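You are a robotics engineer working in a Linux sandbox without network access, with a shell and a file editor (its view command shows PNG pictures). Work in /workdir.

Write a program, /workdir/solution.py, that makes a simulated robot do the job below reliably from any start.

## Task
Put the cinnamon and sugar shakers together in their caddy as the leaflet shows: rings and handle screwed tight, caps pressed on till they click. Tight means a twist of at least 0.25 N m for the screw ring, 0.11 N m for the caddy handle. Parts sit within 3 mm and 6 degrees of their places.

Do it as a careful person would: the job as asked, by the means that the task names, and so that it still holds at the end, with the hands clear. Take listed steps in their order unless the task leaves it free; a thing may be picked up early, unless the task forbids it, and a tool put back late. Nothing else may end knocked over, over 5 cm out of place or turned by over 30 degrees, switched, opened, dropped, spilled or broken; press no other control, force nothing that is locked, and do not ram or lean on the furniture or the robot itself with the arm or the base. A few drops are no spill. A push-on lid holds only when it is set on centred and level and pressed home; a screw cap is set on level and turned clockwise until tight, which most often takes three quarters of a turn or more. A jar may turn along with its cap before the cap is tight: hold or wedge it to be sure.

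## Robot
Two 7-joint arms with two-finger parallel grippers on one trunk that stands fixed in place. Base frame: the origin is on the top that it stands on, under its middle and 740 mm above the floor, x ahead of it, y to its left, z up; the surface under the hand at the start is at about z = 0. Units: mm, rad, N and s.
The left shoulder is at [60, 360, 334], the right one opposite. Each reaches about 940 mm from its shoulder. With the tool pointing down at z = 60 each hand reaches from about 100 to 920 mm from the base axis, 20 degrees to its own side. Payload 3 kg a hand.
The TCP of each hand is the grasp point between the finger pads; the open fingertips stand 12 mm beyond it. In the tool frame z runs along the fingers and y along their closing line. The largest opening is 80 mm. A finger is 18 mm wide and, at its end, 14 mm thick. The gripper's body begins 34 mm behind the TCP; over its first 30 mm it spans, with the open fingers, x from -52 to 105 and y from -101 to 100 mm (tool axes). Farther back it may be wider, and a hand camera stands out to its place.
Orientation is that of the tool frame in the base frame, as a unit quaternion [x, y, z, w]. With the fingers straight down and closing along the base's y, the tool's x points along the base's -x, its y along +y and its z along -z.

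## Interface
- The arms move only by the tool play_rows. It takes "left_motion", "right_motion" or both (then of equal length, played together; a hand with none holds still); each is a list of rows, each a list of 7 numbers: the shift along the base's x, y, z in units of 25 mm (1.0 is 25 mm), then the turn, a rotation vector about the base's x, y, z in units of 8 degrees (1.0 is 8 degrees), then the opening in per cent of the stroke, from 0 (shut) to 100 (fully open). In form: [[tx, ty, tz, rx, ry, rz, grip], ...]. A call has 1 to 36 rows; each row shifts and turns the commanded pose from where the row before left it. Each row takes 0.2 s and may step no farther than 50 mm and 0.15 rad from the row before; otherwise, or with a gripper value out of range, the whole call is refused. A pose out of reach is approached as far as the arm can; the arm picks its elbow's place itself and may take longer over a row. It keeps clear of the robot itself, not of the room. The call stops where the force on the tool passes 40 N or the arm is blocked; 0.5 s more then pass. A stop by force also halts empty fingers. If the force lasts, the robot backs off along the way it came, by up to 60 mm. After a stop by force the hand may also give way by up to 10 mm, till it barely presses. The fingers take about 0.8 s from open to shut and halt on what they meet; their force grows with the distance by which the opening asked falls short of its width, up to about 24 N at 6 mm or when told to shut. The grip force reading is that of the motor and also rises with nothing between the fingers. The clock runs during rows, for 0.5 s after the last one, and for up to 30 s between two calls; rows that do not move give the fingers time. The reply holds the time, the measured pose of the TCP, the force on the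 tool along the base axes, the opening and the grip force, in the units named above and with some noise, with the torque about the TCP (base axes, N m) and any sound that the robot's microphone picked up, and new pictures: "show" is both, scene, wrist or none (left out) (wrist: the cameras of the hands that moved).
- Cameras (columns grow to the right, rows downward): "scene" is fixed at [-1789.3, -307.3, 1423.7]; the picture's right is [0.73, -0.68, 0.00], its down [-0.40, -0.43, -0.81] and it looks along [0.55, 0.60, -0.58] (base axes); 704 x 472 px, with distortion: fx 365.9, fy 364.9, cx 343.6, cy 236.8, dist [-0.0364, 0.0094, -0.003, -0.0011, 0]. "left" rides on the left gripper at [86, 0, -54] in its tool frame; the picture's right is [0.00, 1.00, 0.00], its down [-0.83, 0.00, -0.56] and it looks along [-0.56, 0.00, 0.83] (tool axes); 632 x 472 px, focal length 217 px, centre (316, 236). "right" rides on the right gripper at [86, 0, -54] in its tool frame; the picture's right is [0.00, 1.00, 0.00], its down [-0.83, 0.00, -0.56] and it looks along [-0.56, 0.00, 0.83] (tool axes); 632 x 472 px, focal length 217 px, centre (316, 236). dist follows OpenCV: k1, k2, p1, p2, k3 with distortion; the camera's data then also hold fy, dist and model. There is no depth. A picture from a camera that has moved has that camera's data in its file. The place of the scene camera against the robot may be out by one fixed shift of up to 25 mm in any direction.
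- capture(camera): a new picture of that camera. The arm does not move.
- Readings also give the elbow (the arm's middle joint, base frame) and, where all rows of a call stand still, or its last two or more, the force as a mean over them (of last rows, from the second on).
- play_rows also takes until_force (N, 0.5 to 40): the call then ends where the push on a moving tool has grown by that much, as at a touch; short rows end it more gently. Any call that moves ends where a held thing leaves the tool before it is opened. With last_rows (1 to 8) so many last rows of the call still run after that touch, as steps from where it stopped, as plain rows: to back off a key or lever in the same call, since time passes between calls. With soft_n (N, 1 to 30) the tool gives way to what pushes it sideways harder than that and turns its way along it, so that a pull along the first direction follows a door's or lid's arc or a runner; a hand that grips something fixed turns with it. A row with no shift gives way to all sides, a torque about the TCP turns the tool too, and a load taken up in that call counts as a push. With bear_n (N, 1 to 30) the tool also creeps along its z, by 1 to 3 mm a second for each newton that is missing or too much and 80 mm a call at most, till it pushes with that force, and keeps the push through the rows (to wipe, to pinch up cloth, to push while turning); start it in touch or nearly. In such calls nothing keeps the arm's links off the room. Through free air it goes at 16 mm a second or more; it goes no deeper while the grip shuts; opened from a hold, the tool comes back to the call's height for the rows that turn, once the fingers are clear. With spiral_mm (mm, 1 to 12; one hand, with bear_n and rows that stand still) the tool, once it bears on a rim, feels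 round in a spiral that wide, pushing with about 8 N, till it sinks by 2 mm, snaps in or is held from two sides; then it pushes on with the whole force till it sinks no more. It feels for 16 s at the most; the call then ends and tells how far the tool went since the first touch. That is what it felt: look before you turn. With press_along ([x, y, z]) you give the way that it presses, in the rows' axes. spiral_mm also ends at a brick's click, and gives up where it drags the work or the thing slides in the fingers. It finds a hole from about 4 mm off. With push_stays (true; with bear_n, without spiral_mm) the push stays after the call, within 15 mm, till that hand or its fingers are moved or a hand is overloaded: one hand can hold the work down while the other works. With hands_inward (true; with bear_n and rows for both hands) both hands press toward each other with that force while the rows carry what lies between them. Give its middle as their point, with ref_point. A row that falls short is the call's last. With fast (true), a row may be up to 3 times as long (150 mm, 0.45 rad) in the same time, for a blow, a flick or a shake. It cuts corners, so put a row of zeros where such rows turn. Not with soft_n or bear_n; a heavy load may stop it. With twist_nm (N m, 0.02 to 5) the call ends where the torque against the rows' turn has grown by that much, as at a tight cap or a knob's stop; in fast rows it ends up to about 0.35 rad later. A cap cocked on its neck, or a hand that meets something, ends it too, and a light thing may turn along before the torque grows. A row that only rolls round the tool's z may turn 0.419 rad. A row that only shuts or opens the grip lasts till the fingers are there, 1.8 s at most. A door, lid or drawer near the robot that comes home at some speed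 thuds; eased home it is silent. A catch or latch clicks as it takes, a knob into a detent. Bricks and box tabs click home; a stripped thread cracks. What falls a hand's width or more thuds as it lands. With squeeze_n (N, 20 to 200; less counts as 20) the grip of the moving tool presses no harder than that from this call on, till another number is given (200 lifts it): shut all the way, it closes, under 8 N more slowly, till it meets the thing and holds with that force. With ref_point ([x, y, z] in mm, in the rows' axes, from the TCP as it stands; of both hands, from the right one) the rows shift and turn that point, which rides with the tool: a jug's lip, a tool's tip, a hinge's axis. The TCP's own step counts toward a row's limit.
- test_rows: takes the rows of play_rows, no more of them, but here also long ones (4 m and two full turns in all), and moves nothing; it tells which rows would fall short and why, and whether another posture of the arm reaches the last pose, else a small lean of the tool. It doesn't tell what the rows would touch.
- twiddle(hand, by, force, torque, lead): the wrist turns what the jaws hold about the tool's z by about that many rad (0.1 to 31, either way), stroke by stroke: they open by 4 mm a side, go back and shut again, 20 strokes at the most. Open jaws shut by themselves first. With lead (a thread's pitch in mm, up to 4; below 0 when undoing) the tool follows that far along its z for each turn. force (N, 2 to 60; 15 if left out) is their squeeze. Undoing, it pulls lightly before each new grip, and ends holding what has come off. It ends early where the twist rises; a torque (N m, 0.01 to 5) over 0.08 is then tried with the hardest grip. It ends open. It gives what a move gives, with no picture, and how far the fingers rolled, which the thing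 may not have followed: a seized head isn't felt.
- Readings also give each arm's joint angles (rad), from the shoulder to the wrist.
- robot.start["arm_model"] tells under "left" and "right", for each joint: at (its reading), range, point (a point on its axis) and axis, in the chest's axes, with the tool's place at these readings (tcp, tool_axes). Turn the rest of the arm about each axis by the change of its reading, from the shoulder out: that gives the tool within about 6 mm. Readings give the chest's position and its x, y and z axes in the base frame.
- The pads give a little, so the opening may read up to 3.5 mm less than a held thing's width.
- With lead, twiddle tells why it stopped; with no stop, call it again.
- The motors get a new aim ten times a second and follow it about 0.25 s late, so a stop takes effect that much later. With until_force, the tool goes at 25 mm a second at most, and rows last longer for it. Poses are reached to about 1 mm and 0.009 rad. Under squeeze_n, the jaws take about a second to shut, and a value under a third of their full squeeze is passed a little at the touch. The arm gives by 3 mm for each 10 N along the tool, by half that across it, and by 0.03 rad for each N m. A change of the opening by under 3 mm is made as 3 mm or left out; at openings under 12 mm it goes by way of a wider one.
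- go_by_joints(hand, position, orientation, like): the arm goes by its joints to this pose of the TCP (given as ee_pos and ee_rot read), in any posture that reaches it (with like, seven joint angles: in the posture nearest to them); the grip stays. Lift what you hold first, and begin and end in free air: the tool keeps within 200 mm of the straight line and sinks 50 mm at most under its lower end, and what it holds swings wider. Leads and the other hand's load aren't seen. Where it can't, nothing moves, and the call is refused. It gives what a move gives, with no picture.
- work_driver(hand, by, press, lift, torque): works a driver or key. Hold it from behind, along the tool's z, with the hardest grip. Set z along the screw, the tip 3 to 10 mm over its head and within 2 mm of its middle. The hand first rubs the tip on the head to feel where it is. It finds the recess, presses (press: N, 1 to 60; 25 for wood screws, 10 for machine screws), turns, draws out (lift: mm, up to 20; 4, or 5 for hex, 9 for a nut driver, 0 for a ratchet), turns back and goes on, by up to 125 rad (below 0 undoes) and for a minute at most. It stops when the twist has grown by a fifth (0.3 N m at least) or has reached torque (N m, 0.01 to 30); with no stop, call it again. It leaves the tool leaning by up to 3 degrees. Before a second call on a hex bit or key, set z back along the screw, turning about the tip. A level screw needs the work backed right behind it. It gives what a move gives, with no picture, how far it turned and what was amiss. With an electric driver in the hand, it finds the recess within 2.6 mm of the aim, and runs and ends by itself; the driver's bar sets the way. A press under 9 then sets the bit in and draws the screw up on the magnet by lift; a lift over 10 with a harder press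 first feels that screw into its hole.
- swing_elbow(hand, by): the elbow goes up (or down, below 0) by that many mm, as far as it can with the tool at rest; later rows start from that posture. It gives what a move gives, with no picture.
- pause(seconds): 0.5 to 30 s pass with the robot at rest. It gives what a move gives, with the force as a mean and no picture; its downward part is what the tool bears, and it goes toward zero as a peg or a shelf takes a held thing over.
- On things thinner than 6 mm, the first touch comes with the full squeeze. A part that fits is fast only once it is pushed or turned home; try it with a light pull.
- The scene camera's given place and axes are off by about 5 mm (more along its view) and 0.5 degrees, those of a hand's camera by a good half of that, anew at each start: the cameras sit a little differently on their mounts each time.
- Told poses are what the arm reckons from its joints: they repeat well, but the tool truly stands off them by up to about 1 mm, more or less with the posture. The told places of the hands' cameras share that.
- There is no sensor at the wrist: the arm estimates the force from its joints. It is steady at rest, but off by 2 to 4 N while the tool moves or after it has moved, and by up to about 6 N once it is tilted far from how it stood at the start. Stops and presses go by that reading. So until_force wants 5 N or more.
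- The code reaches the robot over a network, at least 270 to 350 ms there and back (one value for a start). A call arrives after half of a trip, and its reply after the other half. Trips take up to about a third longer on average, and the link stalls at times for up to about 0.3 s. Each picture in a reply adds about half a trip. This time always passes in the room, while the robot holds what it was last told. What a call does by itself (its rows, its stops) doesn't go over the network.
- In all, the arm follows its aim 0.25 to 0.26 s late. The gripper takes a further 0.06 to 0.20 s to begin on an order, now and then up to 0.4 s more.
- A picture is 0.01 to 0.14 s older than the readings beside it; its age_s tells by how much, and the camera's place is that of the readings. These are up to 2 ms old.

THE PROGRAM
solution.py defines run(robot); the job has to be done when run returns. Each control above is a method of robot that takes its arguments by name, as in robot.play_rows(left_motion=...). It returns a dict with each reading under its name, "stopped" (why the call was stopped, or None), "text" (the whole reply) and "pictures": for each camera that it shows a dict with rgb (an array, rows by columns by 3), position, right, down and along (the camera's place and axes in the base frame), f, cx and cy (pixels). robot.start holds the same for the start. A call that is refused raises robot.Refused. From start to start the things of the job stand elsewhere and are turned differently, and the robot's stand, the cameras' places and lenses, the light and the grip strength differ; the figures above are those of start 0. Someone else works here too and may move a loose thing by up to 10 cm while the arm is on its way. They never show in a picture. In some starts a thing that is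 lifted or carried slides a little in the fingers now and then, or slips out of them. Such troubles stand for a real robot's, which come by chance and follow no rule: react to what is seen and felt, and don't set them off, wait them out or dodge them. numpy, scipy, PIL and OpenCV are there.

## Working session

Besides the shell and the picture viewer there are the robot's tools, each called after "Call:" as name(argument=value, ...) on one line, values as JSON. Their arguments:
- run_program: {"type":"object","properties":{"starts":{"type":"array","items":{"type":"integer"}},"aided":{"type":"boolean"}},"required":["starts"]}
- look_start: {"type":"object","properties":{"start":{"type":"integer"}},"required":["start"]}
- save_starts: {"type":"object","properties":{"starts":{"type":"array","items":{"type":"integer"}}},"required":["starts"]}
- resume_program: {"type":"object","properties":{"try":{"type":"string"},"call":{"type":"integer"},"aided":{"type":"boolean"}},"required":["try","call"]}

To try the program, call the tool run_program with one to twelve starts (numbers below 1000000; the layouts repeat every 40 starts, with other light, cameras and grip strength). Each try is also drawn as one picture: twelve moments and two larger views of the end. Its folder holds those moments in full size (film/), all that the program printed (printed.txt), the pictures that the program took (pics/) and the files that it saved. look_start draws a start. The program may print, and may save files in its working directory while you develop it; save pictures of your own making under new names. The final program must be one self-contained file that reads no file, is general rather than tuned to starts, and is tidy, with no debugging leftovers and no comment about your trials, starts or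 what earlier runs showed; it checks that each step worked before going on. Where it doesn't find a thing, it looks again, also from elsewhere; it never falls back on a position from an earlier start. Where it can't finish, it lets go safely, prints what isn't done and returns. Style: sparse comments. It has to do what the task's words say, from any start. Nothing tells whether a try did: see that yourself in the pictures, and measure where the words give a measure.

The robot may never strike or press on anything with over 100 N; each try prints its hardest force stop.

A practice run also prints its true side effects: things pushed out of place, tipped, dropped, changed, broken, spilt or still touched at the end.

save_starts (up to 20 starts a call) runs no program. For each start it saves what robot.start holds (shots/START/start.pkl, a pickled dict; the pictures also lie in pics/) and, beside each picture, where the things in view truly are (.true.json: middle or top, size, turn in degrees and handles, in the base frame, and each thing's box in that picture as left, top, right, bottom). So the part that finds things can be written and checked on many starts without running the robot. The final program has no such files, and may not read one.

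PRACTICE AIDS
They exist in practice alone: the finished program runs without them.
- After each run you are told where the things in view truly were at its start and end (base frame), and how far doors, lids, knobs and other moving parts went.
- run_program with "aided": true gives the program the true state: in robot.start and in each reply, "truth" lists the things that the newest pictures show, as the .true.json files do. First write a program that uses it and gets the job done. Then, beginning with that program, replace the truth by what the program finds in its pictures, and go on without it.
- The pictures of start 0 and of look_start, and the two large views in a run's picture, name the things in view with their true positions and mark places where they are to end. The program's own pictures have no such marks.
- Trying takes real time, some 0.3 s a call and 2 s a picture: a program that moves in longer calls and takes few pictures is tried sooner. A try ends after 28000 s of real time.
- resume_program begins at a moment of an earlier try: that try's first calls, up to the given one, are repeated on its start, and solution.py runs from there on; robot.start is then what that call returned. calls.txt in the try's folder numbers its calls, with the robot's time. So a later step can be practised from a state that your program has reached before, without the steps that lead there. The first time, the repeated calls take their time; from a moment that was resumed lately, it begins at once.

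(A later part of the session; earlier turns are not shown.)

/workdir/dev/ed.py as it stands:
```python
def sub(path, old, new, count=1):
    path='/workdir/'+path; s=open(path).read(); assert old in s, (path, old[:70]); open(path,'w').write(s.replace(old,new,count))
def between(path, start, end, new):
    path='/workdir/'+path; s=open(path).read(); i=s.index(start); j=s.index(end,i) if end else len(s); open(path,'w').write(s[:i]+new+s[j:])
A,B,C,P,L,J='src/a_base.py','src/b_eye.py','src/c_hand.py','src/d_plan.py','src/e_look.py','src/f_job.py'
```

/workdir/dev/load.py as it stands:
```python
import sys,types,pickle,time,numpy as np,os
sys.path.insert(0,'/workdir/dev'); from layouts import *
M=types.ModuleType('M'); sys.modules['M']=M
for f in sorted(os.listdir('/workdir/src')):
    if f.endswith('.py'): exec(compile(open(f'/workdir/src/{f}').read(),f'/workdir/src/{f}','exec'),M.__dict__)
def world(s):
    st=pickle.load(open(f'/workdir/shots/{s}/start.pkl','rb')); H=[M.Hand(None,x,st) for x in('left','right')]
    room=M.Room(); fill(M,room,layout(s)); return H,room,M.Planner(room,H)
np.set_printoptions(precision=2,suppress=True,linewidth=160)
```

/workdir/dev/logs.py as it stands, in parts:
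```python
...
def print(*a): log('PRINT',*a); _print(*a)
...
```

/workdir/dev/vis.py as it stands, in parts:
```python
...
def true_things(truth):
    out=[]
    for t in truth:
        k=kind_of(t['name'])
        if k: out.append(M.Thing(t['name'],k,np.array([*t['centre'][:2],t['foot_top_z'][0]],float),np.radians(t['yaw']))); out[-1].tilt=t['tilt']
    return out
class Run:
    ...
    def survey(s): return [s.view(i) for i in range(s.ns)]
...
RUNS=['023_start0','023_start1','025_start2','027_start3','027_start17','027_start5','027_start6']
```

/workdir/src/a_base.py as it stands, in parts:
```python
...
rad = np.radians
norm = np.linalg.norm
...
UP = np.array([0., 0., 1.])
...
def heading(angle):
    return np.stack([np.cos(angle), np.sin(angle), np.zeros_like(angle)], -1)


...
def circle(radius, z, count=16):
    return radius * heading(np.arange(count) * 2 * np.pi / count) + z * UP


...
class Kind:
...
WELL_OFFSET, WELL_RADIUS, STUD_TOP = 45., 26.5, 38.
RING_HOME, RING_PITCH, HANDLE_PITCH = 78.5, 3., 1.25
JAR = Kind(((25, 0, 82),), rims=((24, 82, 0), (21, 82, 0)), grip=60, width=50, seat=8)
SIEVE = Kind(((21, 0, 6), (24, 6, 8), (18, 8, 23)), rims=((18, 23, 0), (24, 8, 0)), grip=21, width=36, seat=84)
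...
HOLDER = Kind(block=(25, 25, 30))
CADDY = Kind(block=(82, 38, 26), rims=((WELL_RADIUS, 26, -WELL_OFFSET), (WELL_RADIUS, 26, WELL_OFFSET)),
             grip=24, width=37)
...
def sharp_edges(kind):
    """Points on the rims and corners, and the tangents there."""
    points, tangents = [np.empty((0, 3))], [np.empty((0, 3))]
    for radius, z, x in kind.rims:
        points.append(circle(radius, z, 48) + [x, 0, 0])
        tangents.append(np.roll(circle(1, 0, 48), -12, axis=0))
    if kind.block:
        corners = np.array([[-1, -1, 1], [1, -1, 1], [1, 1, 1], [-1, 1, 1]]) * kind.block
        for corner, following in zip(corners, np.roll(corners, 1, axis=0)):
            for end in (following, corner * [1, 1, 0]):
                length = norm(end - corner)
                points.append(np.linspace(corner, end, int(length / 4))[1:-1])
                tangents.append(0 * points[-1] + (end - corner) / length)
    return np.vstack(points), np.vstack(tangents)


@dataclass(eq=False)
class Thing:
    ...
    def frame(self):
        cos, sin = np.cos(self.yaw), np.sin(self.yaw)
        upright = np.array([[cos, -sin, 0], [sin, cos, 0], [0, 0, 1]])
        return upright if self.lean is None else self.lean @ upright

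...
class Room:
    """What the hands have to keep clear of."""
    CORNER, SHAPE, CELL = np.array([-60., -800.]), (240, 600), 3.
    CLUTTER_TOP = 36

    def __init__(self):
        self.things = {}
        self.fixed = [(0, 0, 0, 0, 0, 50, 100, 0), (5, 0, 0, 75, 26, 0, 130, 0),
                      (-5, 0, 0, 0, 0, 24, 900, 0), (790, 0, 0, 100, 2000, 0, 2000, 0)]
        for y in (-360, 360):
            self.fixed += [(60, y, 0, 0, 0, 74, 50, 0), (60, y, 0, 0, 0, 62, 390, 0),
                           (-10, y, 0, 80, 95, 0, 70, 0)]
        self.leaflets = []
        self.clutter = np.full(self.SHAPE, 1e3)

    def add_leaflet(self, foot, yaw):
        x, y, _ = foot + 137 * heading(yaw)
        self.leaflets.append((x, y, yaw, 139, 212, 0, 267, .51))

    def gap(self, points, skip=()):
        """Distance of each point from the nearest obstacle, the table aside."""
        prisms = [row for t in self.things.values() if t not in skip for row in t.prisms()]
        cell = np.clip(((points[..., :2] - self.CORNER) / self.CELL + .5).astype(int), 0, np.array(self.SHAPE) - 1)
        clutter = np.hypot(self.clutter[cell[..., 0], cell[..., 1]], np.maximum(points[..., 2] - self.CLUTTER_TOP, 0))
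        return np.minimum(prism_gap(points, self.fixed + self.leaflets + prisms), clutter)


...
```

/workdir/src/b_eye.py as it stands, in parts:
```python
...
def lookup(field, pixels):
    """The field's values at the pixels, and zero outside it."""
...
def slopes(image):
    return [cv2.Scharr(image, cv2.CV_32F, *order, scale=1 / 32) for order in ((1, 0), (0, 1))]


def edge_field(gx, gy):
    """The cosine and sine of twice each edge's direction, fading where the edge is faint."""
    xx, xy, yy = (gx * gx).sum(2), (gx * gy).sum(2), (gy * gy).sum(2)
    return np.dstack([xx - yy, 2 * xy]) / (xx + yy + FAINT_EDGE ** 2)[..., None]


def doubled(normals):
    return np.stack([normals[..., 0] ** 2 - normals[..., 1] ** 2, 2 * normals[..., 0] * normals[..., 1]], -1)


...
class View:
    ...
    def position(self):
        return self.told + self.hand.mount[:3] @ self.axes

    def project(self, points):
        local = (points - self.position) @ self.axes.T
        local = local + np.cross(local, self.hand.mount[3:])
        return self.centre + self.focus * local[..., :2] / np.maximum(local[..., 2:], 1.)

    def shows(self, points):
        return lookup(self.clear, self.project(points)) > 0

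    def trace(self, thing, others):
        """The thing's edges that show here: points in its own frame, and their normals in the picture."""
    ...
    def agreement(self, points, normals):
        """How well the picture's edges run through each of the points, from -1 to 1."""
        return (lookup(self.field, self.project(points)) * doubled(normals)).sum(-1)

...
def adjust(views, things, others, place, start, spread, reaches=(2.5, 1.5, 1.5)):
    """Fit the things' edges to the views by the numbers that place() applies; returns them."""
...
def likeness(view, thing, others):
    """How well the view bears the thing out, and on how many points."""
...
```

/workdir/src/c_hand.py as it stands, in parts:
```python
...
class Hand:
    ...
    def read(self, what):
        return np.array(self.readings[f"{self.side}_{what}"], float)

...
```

View /workdir/pics/b.png

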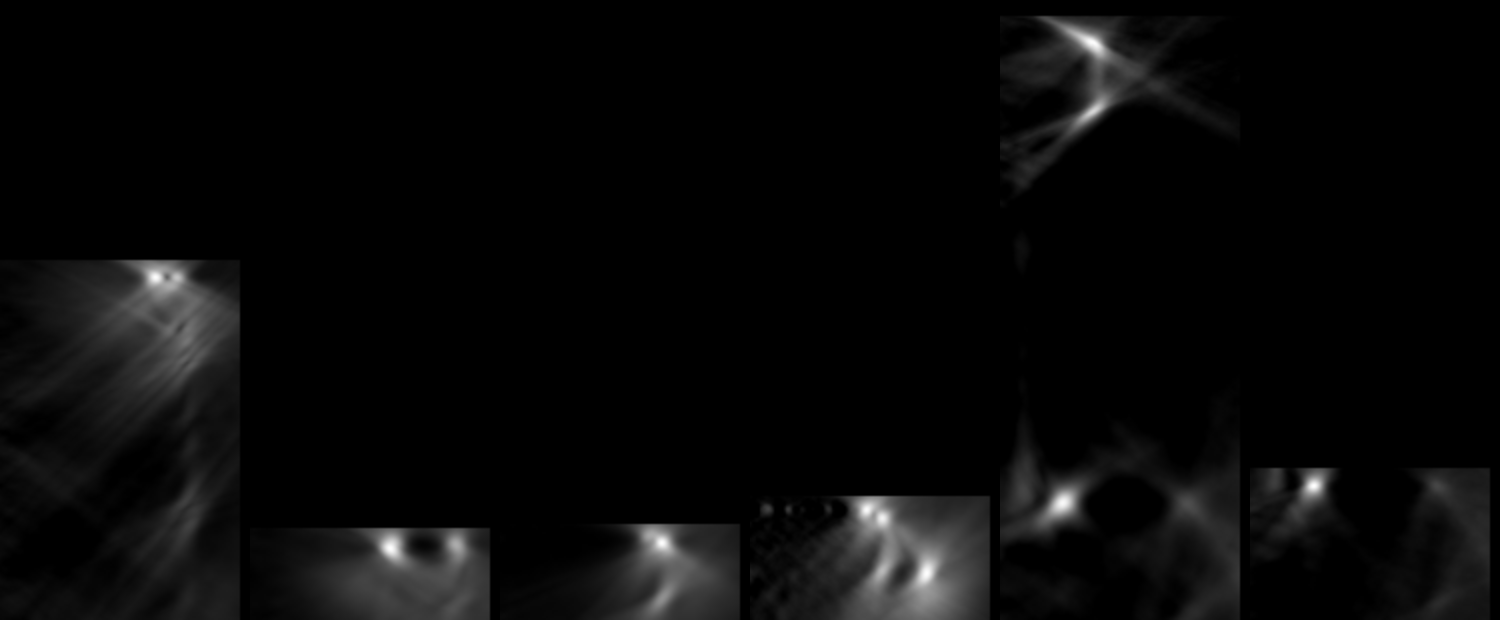

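```bash
cd /workdir/dev && python3 - <<'E'
from ed import *
between(A,'JAR = Kind(','CADDY = Kind(','''JAR = Kind(((25, 0, 76), (24, 76, 82)), rims=((24, 82, 0), (21.2, 82, 0), (25, 0, 0)), grip=60, width=50, seat=8)
SIEVE = Kind(((21, 0, 6), (24, 6, 8), (18.3, 8, 21.5), (16.6, 21.5, 23)),
             rims=((24, 8, 0), (18.3, 21.5, 0), (16.6, 23.2, 0), (18.4, 8, 0)), grip=21, width=36, seat=84)
RING = Kind(((27.8, 0, 15),), rims=((27.8, 15, 0), (19.4, 14.7, 0), (27.6, 0, 0)), grip=14.5, width=56, seat=83)
CAP = Kind(((22, 0, 16),), rims=((21.9, 15.7, 0), (22, 0, 0)), grip=14.5, width=44, seat=96)
HANDLE = Kind(((6, 0, 123), (13.8, 123, 140.3), (9, 140.3, 143)), rims=((13.7, 140.3, 0), (13.6, 123, 0)),
              grip=131, width=28, seat=30)
HOLDER = Kind(block=(25, 25, 30), rims=((10, 30, 0),))
''')
sub(A,"RING_HOME, RING_PITCH, HANDLE_PITCH = 78.5, 3., 1.25","RING_HOME, RING_PITCH = 78.5, 3.\nHANDLE_STOWED, HANDLE_HOME, HANDLE_PITCH = 5., 25.5, 1.25")
sub(A,'''        return np.vstack(points), np.vstack(tangents)

    def hides''','''        points, tangents = np.vstack(points), np.vstack(tangents)
        if self.kind is HANDLE:
            sharp = (points[:, 2] < 140) | ((points[:, :2] * ([x, y] - points[:, :2])).sum(1) < 0)
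            return points[sharp], tangents[sharp]
        return points, tangents

    def hides''')
s=open('/workdir/'+B).read()
s+='''

def appraise(views, thing, others):
    """The mean likeness in the views that show it, with a doubt against things seen only a little."""
    scores, counts = np.array([likeness(view, thing, others) for view in views]).T
    weights = counts / np.array([norm(view.position - thing.pos) / 300 for view in views]) ** 2
    return scores @ weights / (weights.sum() + 10)


def nearest(views, point, count):
    """The closest views that show the point."""
    return sorted((view for view in views if view.shows(point)), key=lambda view: norm(view.position - point))[:count]


def locate(views, things, others, radius, turns=(0.,)):
    """Shift things that stand together to where the views show them best, up to the radius away."""
    lead, origins, yaw = things[0], [thing.pos.copy() for thing in things], things[0].yaw

    def place(values):
        for thing, origin in zip(things, origins):
            thing.pos = origin + [*values[:2], 0]
        lead.yaw = yaw + values[2]

    ticks = np.arange(-radius, radius + .1, 1.5)
    shifts = np.stack(np.meshgrid(ticks, ticks, 0), -1).reshape(-1, 3)
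    scores = np.zeros((len(turns), len(shifts)))
    for score, turn in zip(scores, turns):
        place([0, 0, turn])
        for view in views:
            for thing in things:
                points, normals = view.trace(thing, others)
                score += view.agreement(thing.pos + points @ thing.frame.T + shifts[:, None], normals).sum(1)
    turn, shift = np.unravel_index(scores.argmax(), scores.shape)
    adjust(views, things, others, place, [*shifts[shift, :2], turns[turn]], np.array([2, 2, .04]))


def hoop(radius):
    """What the edge field of a circle looks like on the chart."""
    x, y = np.mgrid[-16:17, -16:17] * Room.CELL
    band = np.maximum(0, 1 - np.abs(np.hypot(x, y) - radius) / Room.CELL)
    return np.float32(doubled(heading(np.arctan2(x, y))) * band[..., None] / band.sum())


def votes(views, circles, window=np.s_[:, :]):
    """For each place on the table, how well the views show these circles (radius, z) over it."""
    total, weight = 0., 1e-3
    for view in views:
        for radius, z in circles:
            points = Room.CHART[window] + z * UP
            pixels = view.project(points)
            clear = np.float32(lookup(view.clear, pixels))
            field = edge_field(*slopes(lookup(view.image, pixels))) * clear[..., None]
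            score = sum(cv2.filter2D(field[..., i], -1, hoop(radius)[..., i]) for i in (0, 1))
            steep = np.clip(1.4 - norm((points - view.position)[..., :2], axis=-1) / (view.position[2] - z + 100), 0, 1)
            total = total + cv2.dilate(score, np.ones((3, 3))) * steep
            weight = weight + cv2.blur(clear, (17, 17)) * steep
    return total / (weight + .15 * len(circles))


def peaks(chart, count, apart=16):
    """The cells of the chart's highest peaks."""
    chart, cells = chart.copy(), []
    for _ in range(count):
        row, column = np.unravel_index(chart.argmax(), chart.shape)
        cells.append((row, column))
        cv2.circle(chart, (int(column), int(row)), int(apart / Room.CELL), -1., -1)
    return cells


CIRCLES = {JAR: ((22.6, 82),), SIEVE: ((24, 8), (17.6, 22)), RING: ((27.8, 15), (19.4, 15)), CAP: ((22, 16),),
           HOLDER: ((10, 30), (14, 143)), CADDY: ((WELL_RADIUS, 26),)}


def candidates(views, kind, count, around=None):
    """Things of the kind at the likeliest places on the table, or within a hand's reach of a point."""
    window = np.s_[:, :] if around is None else Room.window(around, 260)
    chart, places = votes(views, CIRCLES[kind], window), Room.CHART[window]
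    yaws = np.zeros(chart.shape)
    if kind is CADDY:
        angles = rad(np.arange(0, 180, 3))
        cells = np.dstack(np.indices(chart.shape)[::-1])
        pairs = [np.minimum(*[lookup(np.float32(chart), cells + side * heading(angle)[1::-1] * WELL_OFFSET / Room.CELL)
                              for side in (-1, 1)]) for angle in angles]
        chart, yaws = np.max(pairs, 0), angles[np.argmax(pairs, 0)]
    found = [Thing("", kind, places[cell].copy(), yaws[cell]) for cell in peaks(chart, count)]
    for thing in found:
        turns = {CADDY: rad([0, -3, 3]), HOLDER: rad(np.arange(0, 90, 5))}.get(kind, (0.,))
        locate(nearest(views, thing.pos + 20 * UP, 3), [thing], [], 4.5, turns)
    return found
'''
open('/workdir/'+B,'w').write(s)
sub(A,'''    CORNER, SHAPE, CELL = np.array([-60., -800.]), (240, 600), 3.
''','''    CORNER, SHAPE, CELL = np.array([-60., -800., 0.]), (360, 900), 2.
    CHART = CORNER + CELL * np.moveaxis(np.indices((*SHAPE, 1))[..., 0], 0, -1)
''')
sub(A,"(points[..., :2] - self.CORNER)","(points - self.CORNER)[..., :2]")
sub(A,"    def add_leaflet(",'''    @classmethod
    def window(cls, point, radius):
        """The part of the chart round a point."""
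        middle = ((point - cls.CORNER)[:2] / cls.CELL).clip(0, cls.SHAPE).astype(int)
        return tuple(slice(max(0, at - int(radius / cls.CELL)), at + int(radius / cls.CELL)) for at in middle)

    def add_leaflet(''')
E
cat > t6.py <<'E'
from vis import *
K={'JAR':M.JAR,'SIEVE':M.SIEVE,'RING':M.RING,'CAP':M.CAP,'HOLDER':M.HOLDER,'CADDY':M.CADDY}
for n in sys.argv[1:] or RUNS[:4]:
    R=Run(n); V=R.survey(); T=true_things(R.truth); t0=time.process_time(); print(n)
    for nm,k in K.items():
        out=[]
        for c in M.candidates(V[:10],k,6 if k.stack else 3):
            t=min(T,key=lambda t:M.norm((t.pos-c.pos)[:2])+(t.kind is not k)); d=M.norm((t.pos-c.pos)[:2])
            vs=M.nearest(V[:10],c.pos+20*M.UP,3)
            out.append(f"{('*' if t.kind is k and d<8 else t.name.split()[-1][:3] if d<30 else '-')}{M.appraise(vs,c,[]) if vs else 0:.2f}")
        print('  ',nm,*out)
    print(round(time.process_time()-t0,1))
E
python3 t6.py
```

```text
023_start0
   JAR *0.54 *0.58 -0.12 cad0.15 -0.13 -0.20
   SIEVE rin0.41 rin0.41 *0.71 *0.70 cap0.32 cap0.37
   RING *0.82 *0.71 -0.34 -0.35 cap0.30 sie0.39
   CAP *0.66 rin0.40 rin0.41 *0.63 sie0.55 sie0.57
   HOLDER *0.57 -0.13 -0.12
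   CADDY *0.58 -0.32 -0.16
6.6
023_start1
   JAR *0.66 *0.53 -0.16 -0.36 -0.25 -0.30
   SIEVE rin0.46 *0.76 rin0.43 *0.57 cap0.33 cap0.37
   RING *0.64 *0.87 -0.39 -0.37 cap0.27 cap0.31
   CAP *0.76 rin0.42 sie0.60 *0.59 rin0.43 sie0.51
   HOLDER *0.64 -0.23 -0.20
   CADDY *0.79 -0.23 -0.20
6.0
025_start2
   JAR *0.63 *0.58 -0.20 -0.20 -0.25 rin0.28
   SIEVE *0.67 rin0.41 rin0.39 *0.66 cap0.35 cap0.50
   RING *0.65 *0.67 -0.39 -0.41 cap0.37 sie0.47
   CAP *0.64 rin0.48 rin0.47 *0.75 sie0.55 sie0.57
   HOLDER *0.58 -0.22 -0.17
   CADDY *0.63 -0.26 -0.17
6.2
027_start3
   JAR *0.47 *0.49 -0.26 rin0.19 -0.15 -0.22
   SIEVE rin0.40 *0.54 rin0.37 *0.56 cap0.27 cap0.41
   RING *0.54 *0.51 cap0.28 sie0.42 -0.37 -0.34
   CAP *0.47 sie0.54 rin0.44 rin0.43 sie0.53 *0.53
   HOLDER *0.44 -0.17 -0.14
   CADDY *0.49 -0.18 -0.20
6.1
```

```bash
cd /workdir && cat mk.sh && wc -l src/*.py dev/*.py && cat src/a_base.py
```

```text
#!/bin/bash
# mk.sh aid | log | final
cd /workdir
case $1 in aid) X="dev/aid.py dev/logs.py";; log) X="dev/logs.py";; *) X="";; esac
cat src/*.py $X > solution.py; [ -z "$X" ] && sed -i "/^ *log(/d" solution.py; true && python3 -m py_compile solution.py
   310 src/a_base.py
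   224 src/b_eye.py
   121 src/c_hand.py
   333 src/d_plan.py
    28 src/e_look.py
   399 src/f_job.py
    69 dev/aid.py
     7 dev/bp.py
    29 dev/e1.py
    19 dev/e10.py
    25 dev/e11.py
    33 dev/e12.py
    58 dev/e2.py
    11 dev/e3.py
    17 dev/e4.py
    32 dev/e5.py
    14 dev/e6.py
    44 dev/e7.py
    19 dev/e8.py
    10 dev/e9.py
     5 dev/ed.py
    25 dev/kin0.py
    24 dev/layouts.py
    20 dev/leaf.py
    43 dev/lib0.py
     9 dev/load.py
    45 dev/logs.py
    20 dev/map.py
    10 dev/mklay.py
    12 dev/mont.py
    12 dev/pics.py
    10 dev/t1.py
    27 dev/t2.py
     5 dev/t3.py
     5 dev/t4.py
    28 dev/t5.py
    12 dev/t6.py
    16 dev/t_duet.py
    20 dev/t_duet2.py
    17 dev/t_duet3.py
    18 dev/t_map.py
    27 dev/t_plan.py
    13 dev/t_station.py
    41 dev/vis.py
    24 dev/x1.py
  2290 total
"""Assemble the cinnamon and sugar shakers in their caddy, using two arms and their wrist cameras.

Lengths are in mm and angles in rad. A pose is [x, y, z, yaw, tilt]: the jaws always close along
a level line, and a positive tilt swings the fingers from straight down toward the camera's side.
"""
from copy import copy
from dataclasses import dataclass
from functools import lru_cache
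from itertools import islice
from operator import itemgetter

import cv2
import numpy as np
from scipy.spatial.transform import Rotation

rad = np.radians
norm = np.linalg.norm
first_item = itemgetter(0)
UP = np.array([0., 0., 1.])


class Trouble(Exception):
    """A step did not work out."""


def spin(axis, angle):
    return Rotation.from_rotvec(np.multiply.outer(angle, axis)).as_matrix()


def axes(pose):
    return spin(UP, pose[..., 3]) @ spin((0., 1., 0.), pose[..., 4]) @ np.diag([-1., 1., -1.])


def moved(pose, shift=(0, 0, 0), yaw=0.):
    out = np.array(pose, float)
    out[..., :3] += shift
    out[..., 3] += yaw
    return out


def spaced(goals, step, turn):
    """Poses at most a step and a turn apart that lead from the first goal through the others."""
    poses = []
    for start, goal in zip(goals, goals[1:]):
        count = max(1, np.ceil(norm(goal[:3] - start[:3]) / step), np.ceil(norm(goal[3:] - start[3:]) / turn))
        poses += list(np.linspace(start, goal, int(count) + 1)[1:])
    return np.array(poses)


def heading(angle):
    return np.stack([np.cos(angle), np.sin(angle), np.zeros_like(angle)], -1)


def wrap(angle):
    return (angle + np.pi) % (2 * np.pi) - np.pi


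def circle(radius, z, count=16):
    return radius * heading(np.arange(count) * 2 * np.pi / count) + z * UP


# ---------------------------------------------------------------- the things

@dataclass(frozen=True)
class Kind:
    stack: tuple = ()   # solid discs (radius, from z, to z) above its foot
    block: tuple = ()   # half length, half width and height, if it is a block
    rims: tuple = ()    # sharp circles (radius, z, x)
    grip: float = 0     # height at which it is held
    width: float = 0    # opening of the jaws on it
    seat: float = 0     # height of its foot once it is set in its place


WELL_OFFSET, WELL_RADIUS, STUD_TOP = 45., 26.5, 38.
RING_HOME, RING_PITCH = 78.5, 3.
HANDLE_STOWED, HANDLE_HOME, HANDLE_PITCH = 5., 25.5, 1.25
JAR = Kind(((25, 0, 76), (24, 76, 82)), rims=((24, 82, 0), (21.2, 82, 0), (25, 0, 0)), grip=60, width=50, seat=8)
SIEVE = Kind(((21, 0, 6), (24, 6, 8), (18.3, 8, 21.5), (16.6, 21.5, 23)),
             rims=((24, 8, 0), (18.3, 21.5, 0), (16.6, 23.2, 0), (18.4, 8, 0)), grip=21, width=36, seat=84)
RING = Kind(((27.8, 0, 15),), rims=((27.8, 15, 0), (19.4, 14.7, 0), (27.6, 0, 0)), grip=14.5, width=56, seat=83)
CAP = Kind(((22, 0, 16),), rims=((21.9, 15.7, 0), (22, 0, 0)), grip=14.5, width=44, seat=96)
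HANDLE = Kind(((6, 0, 123), (13.8, 123, 140.3), (9, 140.3, 143)), rims=((13.7, 140.3, 0), (13.6, 123, 0)),
              grip=131, width=28, seat=30)
HOLDER = Kind(block=(25, 25, 30), rims=((10, 30, 0),))
CADDY = Kind(block=(82, 38, 26), rims=((WELL_RADIUS, 26, -WELL_OFFSET), (WELL_RADIUS, 26, WELL_OFFSET)),
             grip=24, width=37)


@lru_cache
def sharp_edges(kind):
    """Points on the rims and corners, and the tangents there."""
    points, tangents = [np.empty((0, 3))], [np.empty((0, 3))]
    for radius, z, x in kind.rims:
        points.append(circle(radius, z, 48) + [x, 0, 0])
        tangents.append(np.roll(circle(1, 0, 48), -12, axis=0))
    if kind.block:
        corners = np.array([[-1, -1, 1], [1, -1, 1], [1, 1, 1], [-1, 1, 1]]) * kind.block
        for corner, following in zip(corners, np.roll(corners, 1, axis=0)):
            for end in (following, corner * [1, 1, 0]):
                length = norm(end - corner)
                points.append(np.linspace(corner, end, int(length / 4))[1:-1])
                tangents.append(0 * points[-1] + (end - corner) / length)
    return np.vstack(points), np.vstack(tangents)


@dataclass(eq=False)
class Thing:
    name: str
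    kind: Kind
    pos: np.ndarray
    yaw: float = 0.
    on: "Thing" = None
    lean: np.ndarray = None

    @property
    def frame(self):
        cos, sin = np.cos(self.yaw), np.sin(self.yaw)
        upright = np.array([[cos, -sin, 0], [sin, cos, 0], [0, 0, 1]])
        return upright if self.lean is None else self.lean @ upright

    def prisms(self):
        """Rows of x, y, yaw, half length, half width, rounding, top, taper."""
        x, y, z = self.pos
        rows = [(x, y, 0, 0, 0, r, z + top, 0) for r, _, top in self.kind.stack]
        if self.kind.block:
            rows.append((x, y, self.yaw, *self.kind.block[:2], 0, self.kind.block[2], 0))
        if self.kind is CADDY:
            rows.append((x, y, 0, 0, 0, 3, STUD_TOP, 0))
        return rows

    def outline(self):
        """Points on its skin, from its foot, in the base's axes."""
        if self.kind.block:
            return np.mgrid[-1:1:13j, -1:1:7j, 0:1:2j].reshape(3, -1).T * self.kind.block @ self.frame.T
        return np.vstack([circle(r, z, 12) for r, *levels in self.kind.stack for z in levels]) @ self.frame.T

    def edges(self, eye):
        """Points and tangents of its sharp edges and of its contours as seen from the eye, in its own frame."""
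        points, tangents = ([part] for part in sharp_edges(self.kind))
        x, y, _ = (eye - self.pos) @ self.frame
        for radius, low, high in self.kind.stack:
            if np.hypot(x, y) > 1.5 * radius:
                for side in np.array([-1, 1]) * np.arccos(radius / np.hypot(x, y)):
                    points.append(radius * heading(np.arctan2(y, x) + side) + np.outer(np.arange(low + 3, high - 2, 4), UP))
                    tangents.append(0 * points[-1] + UP)
        points, tangents = np.vstack(points), np.vstack(tangents)
        if self.kind is HANDLE:
            sharp = (points[:, 2] < 140) | ((points[:, :2] * ([x, y] - points[:, :2])).sum(1) < 0)
            return points[sharp], tangents[sharp]
        return points, tangents

    def hides(self, points, eye):
        """Which of the points it hides from the eye."""
        start, ray = (points - self.pos) @ self.frame, (eye - points) @ self.frame + 1e-9
        hidden = np.zeros(len(points), bool)
        for radius, low, high in self.kind.stack:
            enter, leave = np.sort((np.array([[low + .3], [high - .3]]) - start[:, 2]) / ray[:, 2], axis=0).clip(0, 1)
            nearest = np.clip(-(start * ray)[:, :2].sum(1) / (ray ** 2)[:, :2].sum(1), enter, leave)
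            hidden |= (leave > enter) & (norm((start + nearest[:, None] * ray)[:, :2], axis=1) < radius - .3)
        if self.kind.block:
            high = np.array(self.kind.block) - .3
            enter, leave = np.sort([(high * [-1, -1, 0] - start) / ray, (high - start) / ray], axis=0).clip(0, 1)
            hidden |= leave.min(1) > enter.max(1)
        return hidden

    def rests_on(self, other):
        return self.on is not None and (self.on is other or self.on.rests_on(other))


def prism_gap(points, prisms):
    gap = np.full(points.shape[:-1], np.inf, np.float32)
    px, py, pz = np.moveaxis(points.astype(np.float32), -1, 0)
    for x, y, yaw, length, width, rounding, top, taper in np.float32(prisms):
        cos, sin = np.cos(yaw), np.sin(yaw)
        u = np.abs((px - x) * cos + (py - y) * sin) - length + taper * np.minimum(pz, top)
        v = np.abs((py - y) * cos - (px - x) * sin) - width
        side = np.hypot(np.maximum(u, 0), np.maximum(v, 0)) + np.minimum(np.maximum(u, v), 0) - rounding
        above = pz - top
        gap = np.minimum(gap, np.hypot(np.maximum(side, 0), np.maximum(above, 0))
                         + np.minimum(np.maximum(side, above), 0))
    return gap


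class Room:
    """What the hands have to keep clear of."""
    CORNER, SHAPE, CELL = np.array([-60., -800., 0.]), (360, 900), 2.
    CHART = CORNER + CELL * np.moveaxis(np.indices((*SHAPE, 1))[..., 0], 0, -1)
    CLUTTER_TOP = 36

    def __init__(self):
        self.things = {}
        self.fixed = [(0, 0, 0, 0, 0, 50, 100, 0), (5, 0, 0, 75, 26, 0, 130, 0),
                      (-5, 0, 0, 0, 0, 24, 900, 0), (790, 0, 0, 100, 2000, 0, 2000, 0)]
        for y in (-360, 360):
            self.fixed += [(60, y, 0, 0, 0, 74, 50, 0), (60, y, 0, 0, 0, 62, 390, 0),
                           (-10, y, 0, 80, 95, 0, 70, 0)]
        self.leaflets = []
        self.clutter = np.full(self.SHAPE, 1e3)

    @classmethod
    def window(cls, point, radius):
        """The part of the chart round a point."""
        middle = ((point - cls.CORNER)[:2] / cls.CELL).clip(0, cls.SHAPE).astype(int)
        return tuple(slice(max(0, at - int(radius / cls.CELL)), at + int(radius / cls.CELL)) for at in middle)

    def add_leaflet(self, foot, yaw):
        x, y, _ = foot + 137 * heading(yaw)
        self.leaflets.append((x, y, yaw, 139, 212, 0, 267, .51))

    def gap(self, points, skip=()):
        """Distance of each point from the nearest obstacle, the table aside."""
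        prisms = [row for t in self.things.values() if t not in skip for row in t.prisms()]
        cell = np.clip(((points - self.CORNER)[..., :2] / self.CELL + .5).astype(int), 0, np.array(self.SHAPE) - 1)
        clutter = np.hypot(self.clutter[cell[..., 0], cell[..., 1]], np.maximum(points[..., 2] - self.CLUTTER_TOP, 0))
        return np.minimum(prism_gap(points, self.fixed + self.leaflets + prisms), clutter)


# ---------------------------------------------------------------- the robot's shape

HAND_BOXES = np.array([
    [[-21, -103, -100], [21, 103, -34]], [[-33, -38, -112], [33, 38, -75]],
    [[-55, -17, -82], [-20, 17, -43]], [[75, -14, -80], [109, 14, -47]],
    [[25, -14, -100], [80, 14, -68]], [[-25, -95, -160], [25, 95, -112]]], float)


def finger_points(opening):
    z = np.array([12, 4, -4, -12, -20, -28.])
    outer = np.interp(z, [-25, 0, 12], [30, 16, 14])
    one = np.vstack([np.c_[x + 0 * z, opening / 2 + share * outer, z] for x in (-9, 9) for share in (0, .5, 1)])
    return np.stack([one, one * [1, -1, 1]])


@lru_cache
def hand_points(opening):
    skin = [finger_points(opening).reshape(-1, 3)]
    for low, high in HAND_BOXES:
        ticks = [np.linspace(a, b, int(np.ceil((b - a) / 19)) + 1) for a, b in zip(low, high)]
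        grid = np.stack(np.meshgrid(*ticks), -1).reshape(-1, 3)
        skin.append(grid[((grid == low) | (grid == high)).any(1)])
    return np.vstack(skin)


def placed(points, poses):
    """Points of the tool's frame, in the base's, for each pose."""
    return points @ np.swapaxes(axes(poses), -1, -2) + poses[..., None, :3]


def ball_gap(points, centres, radii):
    return (norm(points[..., :, None, :] - centres[..., None, :, :], axis=-1) - radii).min(-1)


class Arm:
    RADII = np.array([75, 65, 65, 65, 72, 62, 60, 58, 58, 58, 58, 56, 50.])
    UPPER, LOWER = slice(0, 4), slice(4, None)

    def __init__(self, start, side):
        model = start["arm_model"][side]
        chest, origin = np.array(start["chest axes"]).T, np.array(start["chest position"])
        self.at = np.array(model["at"])
        self.low, self.high = np.array(model["range"]).T
        self.points = np.array(model["point"]) @ chest.T + origin
        self.joints = np.array(model["axis"]) @ chest.T
        self.joints /= norm(self.joints, axis=1, keepdims=True)
        self.tcp = chest @ model["tcp"] + origin
        self.tool = Rotation.from_matrix(chest @ np.array(model["tool_axes"]).T).as_matrix()
        self.base = self.points[0] * [1, 1, 0]
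        self.sense = np.sign(self.joints[0, 2])

    def bearing(self, point):
        return np.arctan2(point[..., 1] - self.base[1], point[..., 0] - self.base[0])

    def forward(self, q):
        rot, shift = np.tile(np.eye(3), (len(q), 1, 1)), np.zeros((len(q), 3))
        points, joints = [], []
        for i in range(7):
            points.append(rot @ self.points[i] + shift)
            joints.append(rot @ self.joints[i])
            rot = rot @ spin(self.joints[i], q[:, i] - self.at[i])
            shift = points[-1] - rot @ self.points[i]
        return rot @ self.tcp + shift, rot @ self.tool, np.stack(points, 1), np.stack(joints, 1)

    def solve(self, poses, q=None, steps=45):
        """Joint angles for the poses, and which of them are reached well inside the joints' ranges."""
        want = axes(poses)
        if q is None:
            bearing = self.bearing(poses[:, :3] - 150 * want[:, :, 2])
            q = np.tile([0, 0, 0, 2.1, 0, 1.1, 0.], (len(poses), 1))
            q[:, 0], q[:, 6] = self.sense * bearing, self.sense * (bearing - poses[:, 3])
        middle, half = (self.low + self.high) / 2, (self.high - self.low) / 2
        for step in range(steps):
            tcp, tool, points, joints = self.forward(q)
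            error = np.c_[(poses[:, :3] - tcp) / 400, Rotation.from_matrix(want @ tool.swapaxes(1, 2)).as_rotvec()]
            jac_t = np.concatenate([np.cross(joints, tcp[:, None] - points) / 400, joints], 2)
            jac = jac_t.swapaxes(1, 2)
            ease = (-.25 * ((q - middle) / half) ** 7 * (step < steps - 8))[..., None]
            change = (jac_t @ np.linalg.solve(jac @ jac_t + 1e-3 * np.eye(6), error[..., None] - jac @ ease)
                      + ease)[..., 0]
            q = np.clip(q + change / np.maximum(1, np.abs(change).max(1, keepdims=True) / .4), self.low, self.high)
        inside = np.minimum(q - self.low, self.high - q) > [.15, .1, .15, .05, .15, .15, .3]
        return q, (norm(error, axis=1) < .004) & inside.all(1) & (q[:, 3] > .65)

    def balls(self, q):
        """Centres of the spheres that wrap the links."""
        tcp, tool, points, joints = self.forward(q)
        shoulder, upper, elbow, wrist = (points[:, i] for i in (1, 2, 3, 5))
        centres = [shoulder + (upper - shoulder) * k for k in (0, .3, .6, .9)]
        centres += [elbow + (wrist - elbow) * k for k in (0, .25, .5, .75)]
        centres += [wrist + 60 * joints[:, 5], wrist - 60 * joints[:, 5], wrist]
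        centres += [tcp - back * tool[:, :, 2] for back in (207, 150)]
        return np.stack(centres, 1)
```

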